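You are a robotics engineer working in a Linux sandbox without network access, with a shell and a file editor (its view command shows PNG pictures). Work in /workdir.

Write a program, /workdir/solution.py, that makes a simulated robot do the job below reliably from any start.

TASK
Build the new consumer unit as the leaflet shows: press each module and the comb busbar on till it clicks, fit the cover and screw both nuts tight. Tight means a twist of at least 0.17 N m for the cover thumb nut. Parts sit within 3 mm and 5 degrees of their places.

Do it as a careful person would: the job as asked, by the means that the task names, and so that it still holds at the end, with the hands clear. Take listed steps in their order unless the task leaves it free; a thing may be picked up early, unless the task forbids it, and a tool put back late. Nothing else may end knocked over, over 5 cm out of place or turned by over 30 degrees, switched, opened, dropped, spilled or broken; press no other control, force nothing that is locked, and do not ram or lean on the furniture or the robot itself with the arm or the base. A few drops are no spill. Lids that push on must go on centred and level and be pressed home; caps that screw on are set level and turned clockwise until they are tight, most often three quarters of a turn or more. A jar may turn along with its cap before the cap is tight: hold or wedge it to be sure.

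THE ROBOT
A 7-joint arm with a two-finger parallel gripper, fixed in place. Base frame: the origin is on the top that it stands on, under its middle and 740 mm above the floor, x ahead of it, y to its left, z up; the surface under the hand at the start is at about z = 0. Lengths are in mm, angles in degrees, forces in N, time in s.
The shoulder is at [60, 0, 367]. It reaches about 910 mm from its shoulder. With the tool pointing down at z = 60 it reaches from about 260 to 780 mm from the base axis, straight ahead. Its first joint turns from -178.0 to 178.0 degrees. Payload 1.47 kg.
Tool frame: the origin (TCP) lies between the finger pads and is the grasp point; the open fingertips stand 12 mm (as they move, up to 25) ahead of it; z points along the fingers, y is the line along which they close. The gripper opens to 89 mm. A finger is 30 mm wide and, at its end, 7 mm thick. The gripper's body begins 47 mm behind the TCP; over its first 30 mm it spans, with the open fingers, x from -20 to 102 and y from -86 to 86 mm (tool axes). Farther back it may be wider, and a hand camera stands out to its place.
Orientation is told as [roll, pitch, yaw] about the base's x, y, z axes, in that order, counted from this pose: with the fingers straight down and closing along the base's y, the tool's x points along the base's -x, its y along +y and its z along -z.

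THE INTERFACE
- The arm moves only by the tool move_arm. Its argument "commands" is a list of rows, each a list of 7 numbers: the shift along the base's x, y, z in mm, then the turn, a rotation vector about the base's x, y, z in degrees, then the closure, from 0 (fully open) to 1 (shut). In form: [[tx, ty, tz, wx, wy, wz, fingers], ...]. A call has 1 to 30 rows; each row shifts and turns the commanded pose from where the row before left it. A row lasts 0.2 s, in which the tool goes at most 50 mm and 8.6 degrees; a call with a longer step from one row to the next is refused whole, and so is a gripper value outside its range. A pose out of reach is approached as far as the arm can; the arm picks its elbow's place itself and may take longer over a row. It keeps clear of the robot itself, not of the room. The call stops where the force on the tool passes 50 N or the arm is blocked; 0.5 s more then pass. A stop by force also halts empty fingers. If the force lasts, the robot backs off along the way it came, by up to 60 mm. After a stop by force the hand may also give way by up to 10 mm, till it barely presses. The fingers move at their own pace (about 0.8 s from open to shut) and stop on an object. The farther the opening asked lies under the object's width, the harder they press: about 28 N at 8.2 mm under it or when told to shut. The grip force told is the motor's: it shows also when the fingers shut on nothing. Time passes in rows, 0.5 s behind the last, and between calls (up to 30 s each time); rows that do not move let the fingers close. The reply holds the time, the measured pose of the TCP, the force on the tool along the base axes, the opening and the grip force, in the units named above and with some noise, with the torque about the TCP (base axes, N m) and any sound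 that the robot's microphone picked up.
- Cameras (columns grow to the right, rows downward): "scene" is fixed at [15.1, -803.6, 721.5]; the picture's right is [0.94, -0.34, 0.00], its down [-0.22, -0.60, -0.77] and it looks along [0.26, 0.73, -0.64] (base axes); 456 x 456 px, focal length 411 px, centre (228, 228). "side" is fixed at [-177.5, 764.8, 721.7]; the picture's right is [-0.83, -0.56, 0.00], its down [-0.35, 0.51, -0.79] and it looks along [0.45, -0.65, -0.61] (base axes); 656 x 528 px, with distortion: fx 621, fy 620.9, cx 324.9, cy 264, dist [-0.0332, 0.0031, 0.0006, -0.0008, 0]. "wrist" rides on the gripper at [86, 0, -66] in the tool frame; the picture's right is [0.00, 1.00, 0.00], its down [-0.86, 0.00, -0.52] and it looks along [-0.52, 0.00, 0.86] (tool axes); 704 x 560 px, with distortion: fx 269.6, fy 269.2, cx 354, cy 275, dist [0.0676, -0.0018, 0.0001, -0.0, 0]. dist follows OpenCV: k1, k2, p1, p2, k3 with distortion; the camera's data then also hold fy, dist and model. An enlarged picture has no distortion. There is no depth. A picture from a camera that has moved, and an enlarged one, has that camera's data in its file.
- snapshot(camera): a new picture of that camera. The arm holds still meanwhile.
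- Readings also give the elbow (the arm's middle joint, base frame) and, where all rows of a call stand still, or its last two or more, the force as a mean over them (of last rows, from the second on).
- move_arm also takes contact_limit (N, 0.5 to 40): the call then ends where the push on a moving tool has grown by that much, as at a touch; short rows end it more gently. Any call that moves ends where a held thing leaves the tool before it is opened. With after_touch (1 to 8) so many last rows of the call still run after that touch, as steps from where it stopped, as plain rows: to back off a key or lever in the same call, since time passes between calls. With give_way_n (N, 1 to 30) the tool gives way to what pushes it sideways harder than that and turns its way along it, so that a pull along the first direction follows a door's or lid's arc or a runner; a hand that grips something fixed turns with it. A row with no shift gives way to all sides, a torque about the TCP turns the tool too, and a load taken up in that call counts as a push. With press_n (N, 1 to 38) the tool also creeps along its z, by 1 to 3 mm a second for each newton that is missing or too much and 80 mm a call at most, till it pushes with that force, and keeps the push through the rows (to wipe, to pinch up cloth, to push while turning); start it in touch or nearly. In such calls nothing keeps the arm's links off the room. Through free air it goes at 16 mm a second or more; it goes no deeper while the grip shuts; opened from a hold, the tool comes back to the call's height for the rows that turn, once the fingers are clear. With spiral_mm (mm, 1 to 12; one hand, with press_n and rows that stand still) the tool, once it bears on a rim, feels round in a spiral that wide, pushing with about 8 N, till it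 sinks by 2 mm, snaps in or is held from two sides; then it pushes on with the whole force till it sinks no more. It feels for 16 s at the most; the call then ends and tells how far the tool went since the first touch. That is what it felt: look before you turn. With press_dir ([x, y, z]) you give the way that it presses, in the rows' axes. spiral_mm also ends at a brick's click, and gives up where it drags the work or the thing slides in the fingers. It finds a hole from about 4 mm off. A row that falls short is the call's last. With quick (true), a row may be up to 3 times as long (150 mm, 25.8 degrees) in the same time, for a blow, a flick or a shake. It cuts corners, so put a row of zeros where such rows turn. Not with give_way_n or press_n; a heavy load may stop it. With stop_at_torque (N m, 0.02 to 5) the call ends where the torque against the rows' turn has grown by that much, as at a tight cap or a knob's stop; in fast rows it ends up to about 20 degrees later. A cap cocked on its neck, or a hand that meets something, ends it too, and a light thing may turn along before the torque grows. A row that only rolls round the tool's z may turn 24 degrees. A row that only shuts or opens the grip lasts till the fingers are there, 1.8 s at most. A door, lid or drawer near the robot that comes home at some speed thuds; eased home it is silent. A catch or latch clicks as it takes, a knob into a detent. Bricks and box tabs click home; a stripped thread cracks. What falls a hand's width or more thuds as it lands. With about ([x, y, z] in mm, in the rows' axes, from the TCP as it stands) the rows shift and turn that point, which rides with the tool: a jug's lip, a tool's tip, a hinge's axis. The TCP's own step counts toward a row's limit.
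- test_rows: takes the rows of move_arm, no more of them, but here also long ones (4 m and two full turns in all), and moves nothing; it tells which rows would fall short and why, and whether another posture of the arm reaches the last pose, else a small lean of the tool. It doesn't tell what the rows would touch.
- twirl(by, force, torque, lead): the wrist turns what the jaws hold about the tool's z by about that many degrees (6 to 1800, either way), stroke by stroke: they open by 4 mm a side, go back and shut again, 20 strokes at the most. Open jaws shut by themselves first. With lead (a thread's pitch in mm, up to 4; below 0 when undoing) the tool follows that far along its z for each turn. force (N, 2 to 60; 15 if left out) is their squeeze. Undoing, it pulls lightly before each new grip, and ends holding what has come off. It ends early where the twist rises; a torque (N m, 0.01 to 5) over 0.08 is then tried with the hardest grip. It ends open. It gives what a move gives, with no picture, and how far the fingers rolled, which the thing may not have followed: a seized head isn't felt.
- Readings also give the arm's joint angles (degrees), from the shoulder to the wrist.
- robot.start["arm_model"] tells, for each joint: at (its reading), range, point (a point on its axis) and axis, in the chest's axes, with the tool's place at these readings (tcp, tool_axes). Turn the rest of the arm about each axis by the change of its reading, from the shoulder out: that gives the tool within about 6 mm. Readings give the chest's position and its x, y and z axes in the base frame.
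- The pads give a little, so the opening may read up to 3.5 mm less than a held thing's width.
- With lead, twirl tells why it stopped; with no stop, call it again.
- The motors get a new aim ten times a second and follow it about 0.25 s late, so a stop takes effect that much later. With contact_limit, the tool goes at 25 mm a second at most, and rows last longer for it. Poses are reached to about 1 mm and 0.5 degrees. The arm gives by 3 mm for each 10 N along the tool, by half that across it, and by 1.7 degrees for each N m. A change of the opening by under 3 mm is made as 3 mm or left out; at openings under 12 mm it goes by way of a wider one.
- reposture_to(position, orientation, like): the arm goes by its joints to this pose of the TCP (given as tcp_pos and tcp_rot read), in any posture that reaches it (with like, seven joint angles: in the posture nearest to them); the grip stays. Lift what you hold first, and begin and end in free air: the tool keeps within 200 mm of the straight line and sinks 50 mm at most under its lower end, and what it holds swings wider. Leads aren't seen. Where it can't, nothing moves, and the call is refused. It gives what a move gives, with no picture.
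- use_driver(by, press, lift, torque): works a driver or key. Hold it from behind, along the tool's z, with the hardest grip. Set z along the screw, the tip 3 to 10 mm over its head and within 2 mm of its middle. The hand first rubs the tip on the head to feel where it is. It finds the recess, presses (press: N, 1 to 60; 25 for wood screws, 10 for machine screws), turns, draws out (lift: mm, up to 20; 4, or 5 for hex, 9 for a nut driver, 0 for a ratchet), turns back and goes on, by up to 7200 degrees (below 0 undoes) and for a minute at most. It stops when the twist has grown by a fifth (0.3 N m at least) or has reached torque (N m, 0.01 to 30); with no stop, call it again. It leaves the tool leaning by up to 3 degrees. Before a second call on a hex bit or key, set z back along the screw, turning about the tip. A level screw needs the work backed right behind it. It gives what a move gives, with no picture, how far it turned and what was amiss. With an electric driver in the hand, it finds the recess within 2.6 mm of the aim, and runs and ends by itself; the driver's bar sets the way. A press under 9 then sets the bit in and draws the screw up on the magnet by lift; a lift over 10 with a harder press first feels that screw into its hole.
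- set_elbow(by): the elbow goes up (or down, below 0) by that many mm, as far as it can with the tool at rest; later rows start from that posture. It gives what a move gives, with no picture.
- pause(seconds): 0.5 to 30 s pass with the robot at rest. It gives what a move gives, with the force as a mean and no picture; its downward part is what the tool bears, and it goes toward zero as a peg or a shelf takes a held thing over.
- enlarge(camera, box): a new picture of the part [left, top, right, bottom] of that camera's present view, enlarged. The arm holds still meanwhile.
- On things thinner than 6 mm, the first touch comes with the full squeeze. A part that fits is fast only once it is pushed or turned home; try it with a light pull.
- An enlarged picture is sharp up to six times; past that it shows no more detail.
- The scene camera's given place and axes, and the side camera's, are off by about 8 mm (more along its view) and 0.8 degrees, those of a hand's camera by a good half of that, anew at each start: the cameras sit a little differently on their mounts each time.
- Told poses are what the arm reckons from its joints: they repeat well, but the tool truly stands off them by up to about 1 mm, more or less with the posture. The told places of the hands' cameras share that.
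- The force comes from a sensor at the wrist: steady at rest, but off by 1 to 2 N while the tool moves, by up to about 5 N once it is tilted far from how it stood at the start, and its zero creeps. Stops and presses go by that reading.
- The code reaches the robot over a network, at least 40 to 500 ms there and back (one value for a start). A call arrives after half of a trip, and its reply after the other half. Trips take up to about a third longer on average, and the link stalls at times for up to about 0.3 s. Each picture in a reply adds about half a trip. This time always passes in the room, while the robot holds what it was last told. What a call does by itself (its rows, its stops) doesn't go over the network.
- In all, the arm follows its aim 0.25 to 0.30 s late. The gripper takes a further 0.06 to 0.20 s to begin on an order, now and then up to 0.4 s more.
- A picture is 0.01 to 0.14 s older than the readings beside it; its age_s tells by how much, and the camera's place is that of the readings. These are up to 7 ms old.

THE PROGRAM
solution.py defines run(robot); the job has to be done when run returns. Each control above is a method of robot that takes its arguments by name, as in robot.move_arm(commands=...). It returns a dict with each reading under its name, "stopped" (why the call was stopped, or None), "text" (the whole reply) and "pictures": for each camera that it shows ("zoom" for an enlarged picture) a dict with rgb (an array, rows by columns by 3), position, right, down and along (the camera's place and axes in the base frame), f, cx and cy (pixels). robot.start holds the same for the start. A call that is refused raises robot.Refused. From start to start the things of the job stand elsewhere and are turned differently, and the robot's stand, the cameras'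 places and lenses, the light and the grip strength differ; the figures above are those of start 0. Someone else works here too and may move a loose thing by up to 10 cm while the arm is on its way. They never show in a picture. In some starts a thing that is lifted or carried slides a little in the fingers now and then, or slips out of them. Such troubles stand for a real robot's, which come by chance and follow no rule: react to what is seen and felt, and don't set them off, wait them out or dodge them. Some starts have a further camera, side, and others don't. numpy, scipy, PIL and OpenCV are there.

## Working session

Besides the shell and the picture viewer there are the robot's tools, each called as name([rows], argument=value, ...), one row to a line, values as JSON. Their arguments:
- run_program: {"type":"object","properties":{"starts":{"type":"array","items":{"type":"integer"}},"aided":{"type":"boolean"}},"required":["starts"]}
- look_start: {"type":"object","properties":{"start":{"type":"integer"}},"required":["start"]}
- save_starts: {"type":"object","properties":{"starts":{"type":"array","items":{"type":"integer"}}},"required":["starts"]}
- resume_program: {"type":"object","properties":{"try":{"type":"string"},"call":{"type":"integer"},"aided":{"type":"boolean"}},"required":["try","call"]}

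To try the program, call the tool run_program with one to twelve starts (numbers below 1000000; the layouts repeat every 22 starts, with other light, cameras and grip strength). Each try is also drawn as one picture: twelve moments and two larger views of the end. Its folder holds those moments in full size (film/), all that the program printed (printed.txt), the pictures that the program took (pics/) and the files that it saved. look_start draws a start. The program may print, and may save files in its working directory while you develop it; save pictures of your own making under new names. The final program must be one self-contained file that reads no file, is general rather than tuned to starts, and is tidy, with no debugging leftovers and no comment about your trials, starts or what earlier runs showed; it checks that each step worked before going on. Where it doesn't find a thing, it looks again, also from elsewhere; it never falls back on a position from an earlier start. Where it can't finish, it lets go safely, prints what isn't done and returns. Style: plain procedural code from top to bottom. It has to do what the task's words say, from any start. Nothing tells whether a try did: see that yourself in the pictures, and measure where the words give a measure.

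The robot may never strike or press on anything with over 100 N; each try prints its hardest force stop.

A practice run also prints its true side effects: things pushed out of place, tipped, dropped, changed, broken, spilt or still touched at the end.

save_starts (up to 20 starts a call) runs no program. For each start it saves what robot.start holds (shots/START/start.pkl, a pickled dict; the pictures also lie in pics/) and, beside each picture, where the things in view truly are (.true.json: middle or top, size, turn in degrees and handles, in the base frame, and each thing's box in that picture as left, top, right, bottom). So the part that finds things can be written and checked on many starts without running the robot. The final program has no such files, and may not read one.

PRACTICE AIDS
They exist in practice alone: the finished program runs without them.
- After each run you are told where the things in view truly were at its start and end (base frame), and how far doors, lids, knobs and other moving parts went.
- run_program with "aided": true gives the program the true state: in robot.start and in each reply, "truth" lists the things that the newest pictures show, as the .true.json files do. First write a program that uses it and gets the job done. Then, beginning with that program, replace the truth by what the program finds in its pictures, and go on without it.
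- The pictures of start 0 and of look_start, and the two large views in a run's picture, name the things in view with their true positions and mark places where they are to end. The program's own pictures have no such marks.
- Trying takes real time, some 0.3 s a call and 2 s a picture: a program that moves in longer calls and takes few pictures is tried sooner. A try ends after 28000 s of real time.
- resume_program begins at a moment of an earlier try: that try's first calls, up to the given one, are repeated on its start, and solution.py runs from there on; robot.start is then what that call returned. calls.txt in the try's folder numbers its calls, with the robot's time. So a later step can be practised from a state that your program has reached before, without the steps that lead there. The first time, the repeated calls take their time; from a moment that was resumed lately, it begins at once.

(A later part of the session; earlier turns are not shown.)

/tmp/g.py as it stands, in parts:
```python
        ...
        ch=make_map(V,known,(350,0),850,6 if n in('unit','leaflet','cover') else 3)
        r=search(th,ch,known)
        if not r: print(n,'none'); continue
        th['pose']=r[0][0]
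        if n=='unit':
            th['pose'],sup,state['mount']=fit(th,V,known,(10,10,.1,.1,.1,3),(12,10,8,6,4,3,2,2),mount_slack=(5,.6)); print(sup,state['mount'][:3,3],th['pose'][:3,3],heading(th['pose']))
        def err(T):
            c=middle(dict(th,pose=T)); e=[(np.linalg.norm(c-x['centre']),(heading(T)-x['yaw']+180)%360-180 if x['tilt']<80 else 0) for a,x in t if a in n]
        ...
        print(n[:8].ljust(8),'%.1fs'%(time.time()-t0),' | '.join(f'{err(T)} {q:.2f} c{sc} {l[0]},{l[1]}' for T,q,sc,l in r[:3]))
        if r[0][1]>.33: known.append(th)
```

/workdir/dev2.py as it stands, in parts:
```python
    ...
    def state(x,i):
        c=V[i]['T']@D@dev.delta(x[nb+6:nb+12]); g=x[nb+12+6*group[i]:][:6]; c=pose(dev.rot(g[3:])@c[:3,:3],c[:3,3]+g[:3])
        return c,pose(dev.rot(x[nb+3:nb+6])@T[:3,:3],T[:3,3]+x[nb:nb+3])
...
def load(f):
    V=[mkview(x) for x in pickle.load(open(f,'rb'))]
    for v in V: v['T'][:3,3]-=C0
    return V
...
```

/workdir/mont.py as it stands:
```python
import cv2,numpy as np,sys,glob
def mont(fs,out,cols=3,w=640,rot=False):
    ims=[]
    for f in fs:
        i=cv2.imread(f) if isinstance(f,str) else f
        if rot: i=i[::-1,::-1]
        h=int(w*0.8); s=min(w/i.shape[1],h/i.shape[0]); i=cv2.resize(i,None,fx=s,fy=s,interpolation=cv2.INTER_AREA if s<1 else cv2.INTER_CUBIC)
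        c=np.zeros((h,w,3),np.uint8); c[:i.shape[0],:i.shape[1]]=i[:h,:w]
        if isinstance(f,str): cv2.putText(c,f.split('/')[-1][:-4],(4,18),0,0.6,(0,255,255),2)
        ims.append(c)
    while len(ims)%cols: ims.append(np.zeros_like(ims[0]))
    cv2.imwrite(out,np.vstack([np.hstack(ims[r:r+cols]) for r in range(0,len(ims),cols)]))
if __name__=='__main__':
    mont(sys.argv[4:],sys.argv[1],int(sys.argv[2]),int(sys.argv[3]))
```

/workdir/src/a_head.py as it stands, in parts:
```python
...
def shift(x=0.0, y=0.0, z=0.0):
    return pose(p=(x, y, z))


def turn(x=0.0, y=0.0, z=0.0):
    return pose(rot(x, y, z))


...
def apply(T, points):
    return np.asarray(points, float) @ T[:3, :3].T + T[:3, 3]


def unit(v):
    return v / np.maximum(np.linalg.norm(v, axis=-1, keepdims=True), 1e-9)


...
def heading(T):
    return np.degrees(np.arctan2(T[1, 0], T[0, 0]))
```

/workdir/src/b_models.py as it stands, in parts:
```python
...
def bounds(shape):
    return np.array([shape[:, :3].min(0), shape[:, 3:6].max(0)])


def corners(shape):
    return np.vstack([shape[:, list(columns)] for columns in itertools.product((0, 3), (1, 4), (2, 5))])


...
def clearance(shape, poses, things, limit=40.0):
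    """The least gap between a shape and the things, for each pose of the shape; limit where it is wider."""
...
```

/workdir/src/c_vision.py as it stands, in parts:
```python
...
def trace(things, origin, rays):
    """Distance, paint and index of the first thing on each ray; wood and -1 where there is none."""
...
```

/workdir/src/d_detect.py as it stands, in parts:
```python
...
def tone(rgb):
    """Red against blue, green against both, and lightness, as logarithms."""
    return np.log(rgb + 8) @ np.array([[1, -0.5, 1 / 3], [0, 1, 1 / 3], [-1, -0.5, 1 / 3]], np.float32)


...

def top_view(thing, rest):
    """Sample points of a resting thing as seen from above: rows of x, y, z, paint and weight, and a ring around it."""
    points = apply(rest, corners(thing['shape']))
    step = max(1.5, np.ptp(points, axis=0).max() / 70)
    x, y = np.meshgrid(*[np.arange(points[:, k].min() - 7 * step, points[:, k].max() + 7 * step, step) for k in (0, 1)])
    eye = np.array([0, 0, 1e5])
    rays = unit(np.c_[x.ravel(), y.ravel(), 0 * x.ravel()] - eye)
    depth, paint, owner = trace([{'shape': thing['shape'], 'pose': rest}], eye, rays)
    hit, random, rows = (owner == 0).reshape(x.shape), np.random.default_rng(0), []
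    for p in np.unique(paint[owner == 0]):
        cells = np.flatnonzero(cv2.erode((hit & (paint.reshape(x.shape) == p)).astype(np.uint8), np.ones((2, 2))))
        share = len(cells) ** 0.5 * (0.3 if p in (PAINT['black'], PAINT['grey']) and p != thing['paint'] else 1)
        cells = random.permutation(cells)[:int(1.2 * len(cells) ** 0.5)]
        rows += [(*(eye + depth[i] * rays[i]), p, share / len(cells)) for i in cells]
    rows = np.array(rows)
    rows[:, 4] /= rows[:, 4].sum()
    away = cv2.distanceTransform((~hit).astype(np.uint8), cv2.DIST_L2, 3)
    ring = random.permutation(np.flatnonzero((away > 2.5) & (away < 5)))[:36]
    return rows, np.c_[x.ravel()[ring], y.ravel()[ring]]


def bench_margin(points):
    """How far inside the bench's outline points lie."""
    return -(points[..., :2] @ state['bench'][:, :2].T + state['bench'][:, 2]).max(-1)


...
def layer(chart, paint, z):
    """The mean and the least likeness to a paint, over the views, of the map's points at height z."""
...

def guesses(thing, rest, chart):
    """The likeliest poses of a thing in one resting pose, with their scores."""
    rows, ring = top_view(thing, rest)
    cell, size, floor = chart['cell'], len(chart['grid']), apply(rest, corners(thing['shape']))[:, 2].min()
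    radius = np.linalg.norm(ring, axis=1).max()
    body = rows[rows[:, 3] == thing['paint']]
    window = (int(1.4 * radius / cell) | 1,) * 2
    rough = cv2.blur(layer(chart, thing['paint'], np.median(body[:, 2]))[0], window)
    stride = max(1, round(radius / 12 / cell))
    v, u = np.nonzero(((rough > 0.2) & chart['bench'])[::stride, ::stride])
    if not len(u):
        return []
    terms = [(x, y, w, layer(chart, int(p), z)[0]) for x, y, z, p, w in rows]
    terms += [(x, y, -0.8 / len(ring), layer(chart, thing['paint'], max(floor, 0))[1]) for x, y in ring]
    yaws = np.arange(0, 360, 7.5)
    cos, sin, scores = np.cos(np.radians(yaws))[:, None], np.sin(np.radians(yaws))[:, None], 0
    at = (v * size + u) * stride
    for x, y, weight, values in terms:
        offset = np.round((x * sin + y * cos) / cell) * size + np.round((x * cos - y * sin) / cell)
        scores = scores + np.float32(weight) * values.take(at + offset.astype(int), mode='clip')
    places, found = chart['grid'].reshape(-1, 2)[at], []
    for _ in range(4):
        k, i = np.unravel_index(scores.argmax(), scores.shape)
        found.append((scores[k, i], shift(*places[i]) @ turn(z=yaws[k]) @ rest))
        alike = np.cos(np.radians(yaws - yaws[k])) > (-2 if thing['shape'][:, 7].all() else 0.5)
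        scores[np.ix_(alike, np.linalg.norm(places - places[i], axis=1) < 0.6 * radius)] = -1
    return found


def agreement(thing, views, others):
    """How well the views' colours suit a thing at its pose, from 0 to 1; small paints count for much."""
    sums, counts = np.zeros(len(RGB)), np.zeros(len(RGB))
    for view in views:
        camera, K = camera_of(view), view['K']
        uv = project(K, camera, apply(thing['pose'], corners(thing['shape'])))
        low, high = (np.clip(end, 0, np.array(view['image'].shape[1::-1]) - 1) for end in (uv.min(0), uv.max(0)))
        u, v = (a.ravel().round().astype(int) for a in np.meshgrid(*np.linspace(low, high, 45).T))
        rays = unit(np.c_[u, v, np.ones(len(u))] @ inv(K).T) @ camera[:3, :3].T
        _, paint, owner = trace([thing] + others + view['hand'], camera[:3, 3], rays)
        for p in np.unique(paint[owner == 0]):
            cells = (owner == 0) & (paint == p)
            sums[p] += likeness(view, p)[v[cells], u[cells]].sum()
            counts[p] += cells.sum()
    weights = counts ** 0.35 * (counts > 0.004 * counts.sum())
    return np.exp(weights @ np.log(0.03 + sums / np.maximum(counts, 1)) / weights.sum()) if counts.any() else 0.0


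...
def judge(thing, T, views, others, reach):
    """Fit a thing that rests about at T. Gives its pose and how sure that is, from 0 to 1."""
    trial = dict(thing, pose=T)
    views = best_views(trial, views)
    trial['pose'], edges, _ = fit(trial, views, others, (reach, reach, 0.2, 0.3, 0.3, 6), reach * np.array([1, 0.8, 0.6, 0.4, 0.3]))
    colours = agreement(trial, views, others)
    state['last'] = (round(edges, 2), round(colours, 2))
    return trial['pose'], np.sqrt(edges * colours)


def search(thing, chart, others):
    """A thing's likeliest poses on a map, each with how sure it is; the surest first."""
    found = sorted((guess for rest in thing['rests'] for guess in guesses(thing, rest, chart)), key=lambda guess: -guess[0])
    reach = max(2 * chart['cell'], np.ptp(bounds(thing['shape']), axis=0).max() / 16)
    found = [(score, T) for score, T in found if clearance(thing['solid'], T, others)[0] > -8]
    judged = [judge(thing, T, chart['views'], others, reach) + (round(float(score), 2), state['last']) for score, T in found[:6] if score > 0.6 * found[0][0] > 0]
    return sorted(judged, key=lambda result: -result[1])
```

```bash
cd /workdir && python3 - <<'EOF'
s=open('src/d_detect.py').read()
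a=s.index("def top_view"); b=s.index("def bench_margin")
s=s[:a]+'''def top_view(thing, rest):
    """A resting thing as seen from above: patches (paint, area, sample points) and a ring of points around it."""
    points = apply(rest, corners(thing['shape']))
    step = max(1.5, np.ptp(points, axis=0).max() / 70)
    x, y = np.meshgrid(*[np.arange(points[:, k].min() - 7 * step, points[:, k].max() + 7 * step, step) for k in (0, 1)])
    eye = np.array([0, 0, 1e5])
    rays = unit(np.c_[x.ravel(), y.ravel(), 0 * x.ravel()] - eye)
    depth, paint, owner = trace([{'shape': thing['shape'], 'pose': rest}], eye, rays)
    random, patches = np.random.default_rng(0), []
    for p in np.unique(paint[owner == 0]):
        cells = np.flatnonzero(cv2.erode(((owner == 0) & (paint == p)).reshape(x.shape).astype(np.uint8), np.ones((2, 2))))
        if len(cells) > 3 and (p != PAINT['grey'] or p == thing['paint']):
            some = random.permutation(cells)[:int(1.2 * len(cells) ** 0.5)]
            patches.append((p, len(cells) * step ** 2, eye + depth[some, None] * rays[some]))
    away = cv2.distanceTransform((owner != 0).reshape(x.shape).astype(np.uint8), cv2.DIST_L2, 3)
    ring = random.permutation(np.flatnonzero((away > 2.5) & (away < 5)))[:36]
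    return patches, np.c_[x.ravel()[ring], y.ravel()[ring], np.full(len(ring), max(points[:, 2].min(), 0))]


'''+s[b:]
a=s.index("def guesses"); b=s.index("def agreement")
s=s[:a]+'''def guesses(thing, rest, chart):
    """The likeliest poses of a thing in one resting pose, with their scores."""
    patches, ring = top_view(thing, rest)
    cell, size, radius = chart['cell'], len(chart['grid']), np.linalg.norm(ring[:, :2], axis=1).max()
    paint, area, body = max(patches, key=lambda patch: patch[1])
    rough = cv2.blur(layer(chart, paint, np.median(body[:, 2]))[0], (int(1.6 * radius / cell) | 1,) * 2)
    stride = max(1, round(radius / 20 / cell))
    v, u = np.nonzero(((rough > 0.4 * area / (1.6 * radius) ** 2) & chart['bench'])[::stride, ::stride])
    if not len(u):
        return []
    at, yaws = (v * size + u) * stride, np.arange(0, 360, 7.5)
    cos, sin = np.cos(np.radians(yaws))[:, None], np.sin(np.radians(yaws))[:, None]

    def mean(points, paint, kind):
        offsets = [np.round((x * sin + y * cos) / cell) * size + np.round((x * cos - y * sin) / cell) for x, y, _ in points]
        return sum(layer(chart, paint, z)[kind].take(at + offset.astype(int), mode='clip')
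                   for offset, z in zip(offsets, points[:, 2])) / len(points)

    weights = np.array([patch[1] for patch in patches]) ** 0.4
    scores = np.exp(sum(w * np.log(0.03 + mean(points, p, 0)) for w, (p, _, points) in zip(weights / weights.sum(), patches)))
    scores *= 1 - mean(ring, paint, 1)
    places, found = chart['grid'].reshape(-1, 2)[at], []
    for _ in range(4):
        k, i = np.unravel_index(scores.argmax(), scores.shape)
        found.append((scores[k, i], shift(*places[i]) @ turn(z=yaws[k]) @ rest))
        alike = np.cos(np.radians(yaws - yaws[k])) > (-2 if thing['shape'][:, 7].all() else 0.5)
        scores[np.ix_(alike, np.linalg.norm(places - places[i], axis=1) < 0.6 * radius)] = -1
    return found


'''+s[b:]
s=s.replace("(reach, reach, 0.2, 0.3, 0.3, 6)","(reach, reach, 1, 0.3, 0.3, 6)")
open('src/d_detect.py','w').write(s)
EOF
python3 /tmp/g.py 44 55 62
```

```text
== 44
0.5308092056421678 [-0.51 -0.57  0.13] [310.95  -0.34   5.97] -90.0830226994156
unit     1.9s ? 0.47 c0.61 0.55,0.41 | ? 0.31 c0.55 0.29,0.33 | ? 0.19 c0.5 0.12,0.29
leaflet  0.5s 19/-0 0.80 c0.6 0.88,0.73 | 138/-179 0.55 c0.52 0.46,0.66 | 148/153 0.27 c0.48 0.11,0.66
cover    1.3s 6/0 0.69 c0.51 0.82,0.58
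isolator 3.8s 4/0 0.68 c0.62 0.73,0.63 | 18/0 0.35 c0.59 0.18,0.69 | 17/0 0.34 c0.56 0.16,0.71
earth le 3.3s 551/-154 0.28 c0.48 0.25,0.31 | 548/36 0.22 c0.46 0.17,0.28 | 666/-85 0.22 c0.46 0.2,0.23
purple b 5.1s 458/-158 0.30 c0.53 0.23,0.39 | 608/-162 0.29 c0.54 0.28,0.3 | 455/-170 0.28 c0.55 0.19,0.41
blue bre 5.0s 2/-1 0.52 c0.57 0.59,0.45 | 153/177 0.35 c0.54 0.29,0.42 | 14/-179 0.30 c0.53 0.23,0.39
orange b 5.2s 759/-162 0.34 c0.54 0.28,0.42 | 757/21 0.30 c0.54 0.29,0.3 | 1104/-179 0.16 c0.52 0.08,0.3
yellow b 4.9s 378/160 0.15 c0.52 0.09,0.27 | 344/139 0.15 c0.49 0.08,0.29 | 586/139 0.14 c0.5 0.07,0.28
green br 5.3s 981/159 0.15 c0.49 0.1,0.22 | 1002/-179 0.14 c0.52 0.09,0.23 | 352/162 0.10 c0.5 0.04,0.22
blanking 4.1s 7/-0 0.78 c0.84 0.86,0.7 | 7/180 0.77 c0.83 0.86,0.7 | 5/-0 0.77 c0.84 0.85,0.7
busbar   4.3s 6/0 0.58 c0.69 0.56,0.59 | 9/-0 0.53 c0.61 0.41,0.69 | 6/-1 0.33 c0.54 0.22,0.48
left nut 1.3s 4/-88 0.64 c0.69 0.94,0.43 | 2/93 0.61 c0.53 0.88,0.42 | 248/17 0.34 c0.53 0.25,0.45
right nu 1.3s 2/93 0.61 c0.53 0.88,0.42 | 248/17 0.34 c0.53 0.25,0.45 | 254/100 0.29 c0.52 0.16,0.53
block    1.4s 197/87 0.21 c0.38 0.12,0.38 | 75/15 0.19 c0.37 0.13,0.28 | 361/-176 0.18 c0.37 0.08,0.43
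== 55
0.5075010715816545 [-3.94  1.94  2.99] [309.67 301.65   3.76] -89.84449641306888
unit     1.6s ? 0.51 c0.59 0.59,0.44 | ? 0.38 c0.56 0.43,0.34 | ? 0.18 c0.44 0.12,0.28
leaflet  0.4s 30/-1 0.42 c0.53 0.25,0.69 | 32/178 0.28 c0.56 0.11,0.71 | 213/-23 0.20 c0.48 0.08,0.49
cover    1.0s 5/0 0.59 c0.47 0.71,0.48
isolator 3.1s 668/-29 0.34 c0.55 0.23,0.51 | 700/39 0.24 c0.55 0.15,0.39 | 487/-133 0.24 c0.54 0.15,0.39
earth le 3.2s 2/0 0.50 c0.62 0.63,0.39 | 7/0 0.33 c0.64 0.21,0.52 | 8/0 0.26 c0.67 0.13,0.52
purple b 3.7s 27/131 0.22 c0.58 0.16,0.3 | 16/-108 0.21 c0.59 0.15,0.29 | 9/84 0.21 c0.56 0.16,0.27
blue bre 3.6s 404/103 0.23 c0.58 0.16,0.33 | 375/160 0.21 c0.59 0.16,0.29 | 396/-136 0.21 c0.59 0.14,0.31
orange b 3.4s 2/0 0.55 c0.59 0.63,0.48 | 163/-172 0.23 c0.59 0.15,0.37 | 133/131 0.23 c0.58 0.16,0.33
yellow b 3.6s 519/160 0.24 c0.59 0.16,0.37 | 539/-136 0.24 c0.59 0.14,0.39 | 545/103 0.23 c0.58 0.16,0.32
green br 3.5s 34/-108 0.23 c0.59 0.14,0.39 | 30/131 0.22 c0.58 0.16,0.3 | 45/84 0.21 c0.56 0.17,0.27
blanking 2.6s 62/0 0.23 c0.61 0.12,0.43 | 58/0 0.20 c0.62 0.09,0.47 | 61/0 0.20 c0.61 0.09,0.44
busbar   2.7s 2/0 0.57 c0.72 0.53,0.62 | 10/-180 0.37 c0.58 0.28,0.48 | 4/-173 0.34 c0.6 0.25,0.47
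left nut 1.0s 2/1 0.61 c0.78 0.58,0.64 | 3/121 0.58 c0.57 0.76,0.44 | 389/-134 0.31 c0.52 0.23,0.41
right nu 1.1s 3/121 0.58 c0.57 0.76,0.44 | 389/-134 0.31 c0.52 0.23,0.41 | 373/121 0.25 c0.5 0.15,0.42
block    1.0s 205/0 0.28 c0.38 0.29,0.28 | 692/168 0.21 c0.37 0.12,0.38 | 215/2 0.18 c0.37 0.1,0.3
== 62
0.49045899948427024 [-10.19   3.91  -3.27] [503.4   65.07   0.96] -134.94407017588162
unit     1.5s ? 0.43 c0.57 0.48,0.38 | ? 0.33 c0.54 0.32,0.33 | ? 0.18 c0.45 0.11,0.28
leaflet  0.4s 22/-1 0.77 c0.58 0.8,0.74 | 211/-5 0.37 c0.46 0.24,0.56 | 78/179 0.33 c0.52 0.15,0.72
cover    1.1s 6/0 0.64 c0.48 0.66,0.62 | 563/157 0.05 c0.3 0.05,0.05 | 343/145 0.03 c0.29 0.04,0.03
isolator 3.9s 387/-68 0.24 c0.58 0.19,0.3 | 404/-65 0.21 c0.59 0.12,0.4 | 392/-180 0.19 c0.58 0.07,0.5
earth le 4.3s 2/0 0.48 c0.57 0.53,0.43 | 577/0 0.29 c0.58 0.21,0.39 | 562/0 0.22 c0.59 0.12,0.4
purple b 4.9s 368/-107 0.25 c0.64 0.17,0.35 | 515/-54 0.16 c0.62 0.11,0.24 | 519/-163 0.16 c0.66 0.1,0.24
blue bre 5.0s 298/-85 0.25 c0.64 0.17,0.37 | 797/-32 0.17 c0.62 0.11,0.25 | 808/-140 0.16 c0.66 0.1,0.25
orange b 5.1s 449/-107 0.28 c0.64 0.17,0.48 | 392/-53 0.21 c0.62 0.13,0.34 | 385/-156 0.14 c0.66 0.06,0.36
yellow b 5.1s 442/-85 0.27 c0.64 0.16,0.45 | 946/-31 0.19 c0.62 0.12,0.31 | 953/-139 0.13 c0.66 0.05,0.29
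green br 5.0s 387/-107 0.23 c0.64 0.16,0.34 | 479/-163 0.17 c0.66 0.11,0.24 | 477/-53 0.17 c0.62 0.12,0.24
blanking 3.8s 49/0 0.18 c0.65 0.11,0.29 | 54/0 0.14 c0.65 0.07,0.27 | 52/0 0.13 c0.64 0.06,0.28
busbar   4.3s 4/-1 0.63 c0.58 0.69,0.59 | 12/179 0.44 c0.47 0.47,0.41 | 9/179 0.41 c0.54 0.32,0.53
left nut 1.4s 4/-151 0.67 c0.55 0.84,0.53 | 6/29 0.64 c0.48 0.76,0.54 | 399/-110 0.23 c0.39 0.19,0.28
right nu 1.4s 6/29 0.64 c0.48 0.76,0.54 | 618/171 0.23 c0.4 0.23,0.24 | 399/-110 0.23 c0.39 0.19,0.28
block    1.3s 507/-153 0.22 c0.4 0.11,0.44 | 255/-34 0.21 c0.4 0.12,0.37 | 271/121 0.18 c0.4 0.08,0.43
```

```bash
cd /workdir && python3 - <<'EOF'
s=open('src/d_detect.py').read()
s=s.replace("""    weights = np.array([patch[1] for patch in patches]) ** 0.4
    scores = np.exp(sum(w * np.log(0.03 + mean(points, p, 0)) for w, (p, _, points) in zip(weights / weights.sum(), patches)))
    scores *= 1 - mean(ring, paint, 1)
""","""    scores = area ** 0.35 * np.log(1.03 - mean(ring, paint, 1))
    for p, extent, points in patches:
        common = 0.08 if np.hypot(*tone(RGB[p])[:2]) > 0.4 else 0.3
        scores += extent ** 0.35 * np.log((0.03 + mean(points, p, 0)) / common)
""")
s=s.replace("< 0.6 * radius)] = -1","< 0.6 * radius)] = -np.inf")
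a=s.index("def search")
s=s[:a]+'''def search(thing, chart, others, rests):
    """A thing's likeliest poses on a map, each with how sure it is; the surest first."""
    found = sorted((guess for rest in rests for guess in guesses(thing, rest, chart)), key=lambda guess: -guess[0])
    found = [(score, T) for score, T in found if score > -5 and clearance(thing['solid'], T, others)[0] > -8]
    reach = max(2 * chart['cell'], np.ptp(bounds(thing['shape']), axis=0).max() / 16)
    judged = [judge(thing, T, chart['views'], others, reach) + (round(float(score), 1), state['last']) for score, T in found[:7]]
    return sorted(judged, key=lambda result: -result[1])


'''
open('src/d_detect.py','w').write(s)
s=open('/tmp/g.py').read()
s=s.replace("r=search(th,ch,known)","r=search(th,ch,known,th['rests'][:4])")
s=s.replace("""        if n=='unit':
            th['pose'],sup,state['mount']=fit(th,V,known,(10,10,.1,.1,.1,3),(12,10,8,6,4,3,2,2),mount_slack=(5,.6)); print(sup,state['mount'][:3,3],th['pose'][:3,3],heading(th['pose']))
""","""        if n=='unit':
            state['mount']=pickle.load(open(f'/tmp/sv{s}.pkl','rb'))[2]; th['pose']=judge(th,th['pose'],V,known,8)[0]
""").replace("r[0][1]>.33","r[0][1]>.4")
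open('/tmp/g.py','w').write(s)
EOF
python3 /tmp/g.py 44 55 62
```

```text
== 44
unit     1.4s ? 0.47 c53.7 0.55,0.41 | ? 0.31 c45.8 0.29,0.33 | ? 0.23 c40.2 0.18,0.29
leaflet  0.5s 20/0 0.80 c34.9 0.87,0.73 | 135/-180 0.58 c29.4 0.51,0.65 | 180/-110 0.27 c23.4 0.14,0.51
cover    1.2s 1/0 0.69 c118.5 0.82,0.58
isolator 2.0s 2/0 0.68 c24.7 0.73,0.63 | 13/0 0.18 c16.0 0.1,0.35 | 17/0 0.18 c17.1 0.08,0.39
earth le 1.9s 385/92 0.19 c6.4 0.12,0.31 | 379/-171 0.14 c6.4 0.07,0.28 | 375/-175 0.13 c6.6 0.06,0.27
purple b 2.2s 4/0 0.52 c16.7 0.7,0.39 | 7/0 0.50 c15.7 0.66,0.38 | 4/180 0.35 c12.4 0.39,0.32
blue bre 2.2s 6/-0 0.51 c20.6 0.56,0.46 | 3/-0 0.50 c20.5 0.56,0.45 | 5/180 0.36 c16.5 0.37,0.35
orange b 2.2s 2/0 0.58 c16.3 0.75,0.45 | 4/0 0.58 c15.6 0.76,0.45 | 757/20 0.45 c14.0 0.59,0.34
yellow b 2.2s 2/-1 0.52 c19.3 0.65,0.42 | 3/-1 0.52 c18.1 0.65,0.41 | 6/179 0.34 c13.7 0.35,0.34
green br 2.1s 3/1 0.49 c14.3 0.64,0.37 | 5/0 0.48 c13.1 0.61,0.37 | 7/180 0.32 c11.9 0.33,0.3
blanking 1.7s 1/180 0.77 c13.7 0.86,0.7 | 1/-0 0.77 c13.7 0.86,0.7 | 5/-0 0.73 c12.3 0.78,0.69
busbar   2.9s 1/0 0.58 c10.1 0.59,0.57 | 3/180 0.34 c8.8 0.31,0.38 | 6/-1 0.32 c12.9 0.21,0.49
left nut 1.3s 247/-125 0.22 c8.5 0.21,0.23 | 211/138 0.20 c8.5 0.12,0.33 | 229/150 0.16 c9.9 0.07,0.37
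right nu 1.4s 247/-125 0.22 c8.5 0.21,0.23 | 211/138 0.20 c8.5 0.12,0.33 | 229/150 0.16 c9.9 0.07,0.37
block    1.3s 216/-164 0.20 c5.5 0.11,0.39 | 240/-16 0.19 c7.8 0.1,0.37 | 364/-137 0.15 c5.2 0.05,0.44
== 55
unit     1.4s ? 0.51 c50.4 0.59,0.44 | ? 0.38 c47.3 0.43,0.34 | ? 0.19 c35.8 0.13,0.28
leaflet  0.4s 130/-98 0.46 c25.0 0.37,0.56 | 28/-2 0.28 c29.8 0.12,0.68 | 29/179 0.27 c32.7 0.1,0.72
cover    1.0s 2/0 0.60 c111.0 0.72,0.5
isolator 1.9s 2/-0 0.44 c19.9 0.63,0.31 | 5/0 0.44 c19.9 0.62,0.31 | 674/-131 0.22 c15.6 0.18,0.27
earth le 1.9s 1/0 0.50 c17.4 0.63,0.39 | 6/0 0.31 c17.8 0.19,0.51 | 1/0 0.28 c18.8 0.15,0.52
purple b 2.0s 1/-0 0.57 c19.9 0.7,0.45 | 2/-0 0.57 c18.9 0.72,0.45 | 9/-175 0.26 c14.6 0.2,0.33
blue bre 2.0s 2/-0 0.53 c17.7 0.7,0.4 | 3/-0 0.53 c17.1 0.7,0.39 | 10/-180 0.36 c15.2 0.39,0.33
orange b 2.1s 3/0 0.55 c19.8 0.62,0.49 | 2/0 0.55 c21.5 0.63,0.48 | 669/-93 0.30 c16.6 0.17,0.52
yellow b 2.2s 3/0 0.47 c13.3 0.67,0.33 | 6/0 0.46 c14.2 0.67,0.32 | 12/179 0.31 c13.2 0.34,0.29
green br 2.1s 2/0 0.54 c18.3 0.65,0.45 | 1/0 0.53 c20.0 0.64,0.45 | 3/-180 0.37 c14.3 0.4,0.35
blanking 1.4s 2/0 0.51 c10.4 0.41,0.63 | 12/0 0.48 c10.6 0.39,0.6 | 18/0 0.33 c9.0 0.22,0.49
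busbar   2.3s 2/0 0.57 c10.1 0.52,0.62 | 6/0 0.36 c12.5 0.27,0.49 | 9/-180 0.33 c6.9 0.28,0.39
left nut 1.3s 8/-169 0.33 c10.2 0.32,0.34 | 9/-45 0.32 c8.7 0.3,0.34 | 10/110 0.20 c8.7 0.12,0.35
right nu 1.2s 8/-169 0.33 c10.2 0.32,0.34 | 9/-45 0.32 c8.7 0.3,0.34 | 10/110 0.20 c8.7 0.12,0.35
block    1.1s 298/0 0.28 c5.1 0.26,0.31 | 396/-144 0.14 c6.2 0.05,0.42
== 62
unit     1.6s ? 0.43 c48.8 0.48,0.38 | ? 0.33 c44.6 0.32,0.33 | ? 0.17 c35.2 0.1,0.28
leaflet  0.5s 21/-1 0.79 c35.2 0.84,0.74 | 91/180 0.46 c27.4 0.3,0.71 | 207/-6 0.31 c22.9 0.17,0.57
cover    1.2s 1/0 0.68 c110.6 0.73,0.63 | 573/-178 0.05 c71.0 0.05,0.05
isolator 2.2s 2/1 0.41 c21.3 0.48,0.36 | 8/-172 0.19 c20.6 0.12,0.29 | 881/-66 0.12 c19.0 0.13,0.11
earth le 2.3s 2/0 0.58 c15.9 0.67,0.5 | 8/0 0.27 c14.1 0.17,0.44 | 10/0 0.21 c10.3 0.13,0.35
purple b 2.5s 1/-0 0.48 c17.6 0.58,0.39 | 3/-0 0.46 c15.8 0.54,0.39 | 522/-91 0.14 c15.4 0.13,0.15
blue bre 2.4s 2/-1 0.49 c15.4 0.58,0.41 | 792/-70 0.13 c15.4 0.12,0.15 | 806/-72 0.13 c14.9 0.12,0.14
orange b 2.3s 3/-0 0.55 c20.8 0.64,0.48 | 2/-0 0.55 c18.5 0.62,0.49 | 4/-180 0.34 c17.2 0.3,0.38
yellow b 2.4s 942/-68 0.12 c15.4 0.1,0.14 | 957/-69 0.12 c14.9 0.11,0.13 | 424/16 0.10 c14.8 0.09,0.1
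green br 2.4s 2/-1 0.53 c18.3 0.66,0.43 | 3/-1 0.49 c17.4 0.58,0.42 | 5/179 0.35 c15.3 0.37,0.33
blanking 1.7s 10/0 0.62 c11.9 0.58,0.67 | 22/0 0.44 c10.1 0.35,0.55 | 8/0 0.30 c11.3 0.14,0.62
busbar   2.7s 2/-1 0.65 c9.9 0.7,0.61 | 8/-1 0.41 c11.9 0.34,0.5 | 4/-180 0.34 c12.6 0.27,0.43
left nut 1.5s 202/89 0.17 c10.9 0.11,0.24 | 215/89 0.16 c11.1 0.11,0.24 | 602/4 0.14 c10.7 0.14,0.14
right nu 1.4s 202/89 0.17 c10.9 0.11,0.24 | 215/89 0.16 c11.1 0.11,0.24 | 602/4 0.14 c10.7 0.14,0.14
block    1.4s 225/6 0.28 c8.9 0.17,0.48 | 168/0 0.26 c7.7 0.18,0.39 | 222/-152 0.25 c7.6 0.15,0.44
```

```bash
cd /workdir && python3 - <<'EOF'
import pickle,numpy as np
for s in range(0,40,3):
    d=pickle.load(open(f'shots/{s}/start.pkl','rb')); print(s,d['chest position'],d['chest axes'][0],d['tcp_pos'],d['tcp_rot'],d['joint angles'],list(d['pictures']),d['pictures']['wrist']['f'],d['pictures']['wrist']['rgb'].shape)
EOF
```

```text
0 [-0.1, 0.0, 367.0] [1.0, 0.0004, 0.0] [456.6, -76.8, 327.1] [0.0, 0.0, 0.2] [-99.5, -53.7, 67.5, 126.0, 48.4, 84.3, 129.1] ['scene', 'wrist', 'side'] 269.6 (560, 704, 3)
3 [-0.2, 0.1, 366.9] [1.0, 0.0004, 0.0] [446.7, 121.1, 288.7] [0.0, 0.0, 0.1] [92.6, -29.4, -68.5, 132.3, -30.9, 63.0, -138.0] ['scene', 'wrist', 'side'] 269.6 (560, 704, 3)
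6 [0.1, 0.2, 367.0] [1.0, 0.0004, 0.0] [345.2, -266.8, 373.8] [0.1, 0.1, 0.0] [-49.0, -16.7, 5.2, 126.3, 1.6, 70.5, 135.5] ['scene', 'wrist', 'side'] 269.6 (560, 704, 3)
9 [0.0, 0.2, 367.0] [1.0, 0.0, 0.0] [496.6, -196.4, 290.3] [0.0, 0.0, 0.0] [-20.7, 3.9, -3.5, 118.6, 0.3, 57.5, 155.5] ['scene', 'wrist', 'side'] 269.6 (560, 704, 3)
12 [-0.1, -0.1, 366.9] [1.0, 0.0004, 0.0] [192.8, 471.3, 336.5] [0.0, 0.0, 0.0] [67.7, 3.5, 6.7, 111.2, -0.4, 65.2, -105.4] ['scene', 'wrist', 'side'] 269.6 (560, 704, 3)
15 [-0.1, -0.0, 367.0] [1.0, 0.0004, 0.0] [335.5, -338.3, 298.2] [0.0, 0.0, 0.1] [-53.1, -4.4, 2.2, 126.9, 0.2, 57.6, 128.9] ['scene', 'wrist', 'side'] 269.6 (560, 704, 3)
18 [-0.3, 0.1, 367.0] [1.0, -0.0002, 0.0] [339.2, 304.6, 339.3] [0.0, -0.1, 0.0] [41.1, -11.2, 6.0, 126.8, 1.2, 64.3, -133.5] ['scene', 'wrist', 'side'] 269.6 (560, 704, 3)
21 [0.1, 0.1, 366.9] [1.0, 0.0004, 0.0] [181.4, -333.9, 364.5] [0.0, 0.0, 0.1] [-74.9, -23.6, 4.2, 133.7, 1.8, 69.9, 108.3] ['scene', 'wrist', 'side'] 269.6 (560, 704, 3)
24 [0.1, -0.0, 366.9] [1.0, 0.0, 0.0] [391.1, 18.1, 382.1] [0.0, 0.0, 0.0] [70.8, -50.0, -47.7, 132.2, -34.6, 87.1, -142.5] ['scene', 'wrist', 'side'] 269.6 (560, 704, 3)
27 [0.0, 0.1, 366.9] [1.0, -0.0002, 0.0] [443.6, -133.4, 322.2] [0.0, 0.0, 0.0] [-106.6, -50.9, 68.5, 126.5, 46.9, 81.5, 122.5] ['scene', 'wrist', 'side'] 269.6 (560, 704, 3)
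30 [-0.0, 0.0, 367.1] [1.0, -0.0002, 0.0] [160.6, -356.5, 345.3] [0.2, 0.0, 0.0] [-80.5, -19.8, 5.6, 133.7, 2.1, 66.2, 103.9] ['scene', 'wrist', 'side'] 269.6 (560, 704, 3)
33 [-0.0, 0.1, 367.1] [1.0, 0.0004, 0.0] [232.3, 318.8, 382.3] [0.0, 0.0, 0.1] [53.4, -22.7, 6.9, 129.9, 2.8, 72.6, -121.0] ['scene', 'wrist', 'side'] 269.6 (560, 704, 3)
36 [0.1, -0.0, 366.8] [1.0, 0.0004, 0.0] [456.5, -75.0, 340.7] [0.1, 0.0, 0.0] [-99.3, -53.4, 66.0, 124.4, 47.3, 86.1, 129.8] ['scene', 'wrist', 'side'] 269.6 (560, 704, 3)
39 [-0.2, -0.1, 366.9] [1.0, 0.0, 0.0] [438.1, 265.9, 319.9] [0.0, 0.0, 0.0] [29.4, -0.9, 5.7, 119.2, 0.1, 61.7, -145.0] ['scene', 'wrist', 'side'] 269.6 (560, 704, 3)
```

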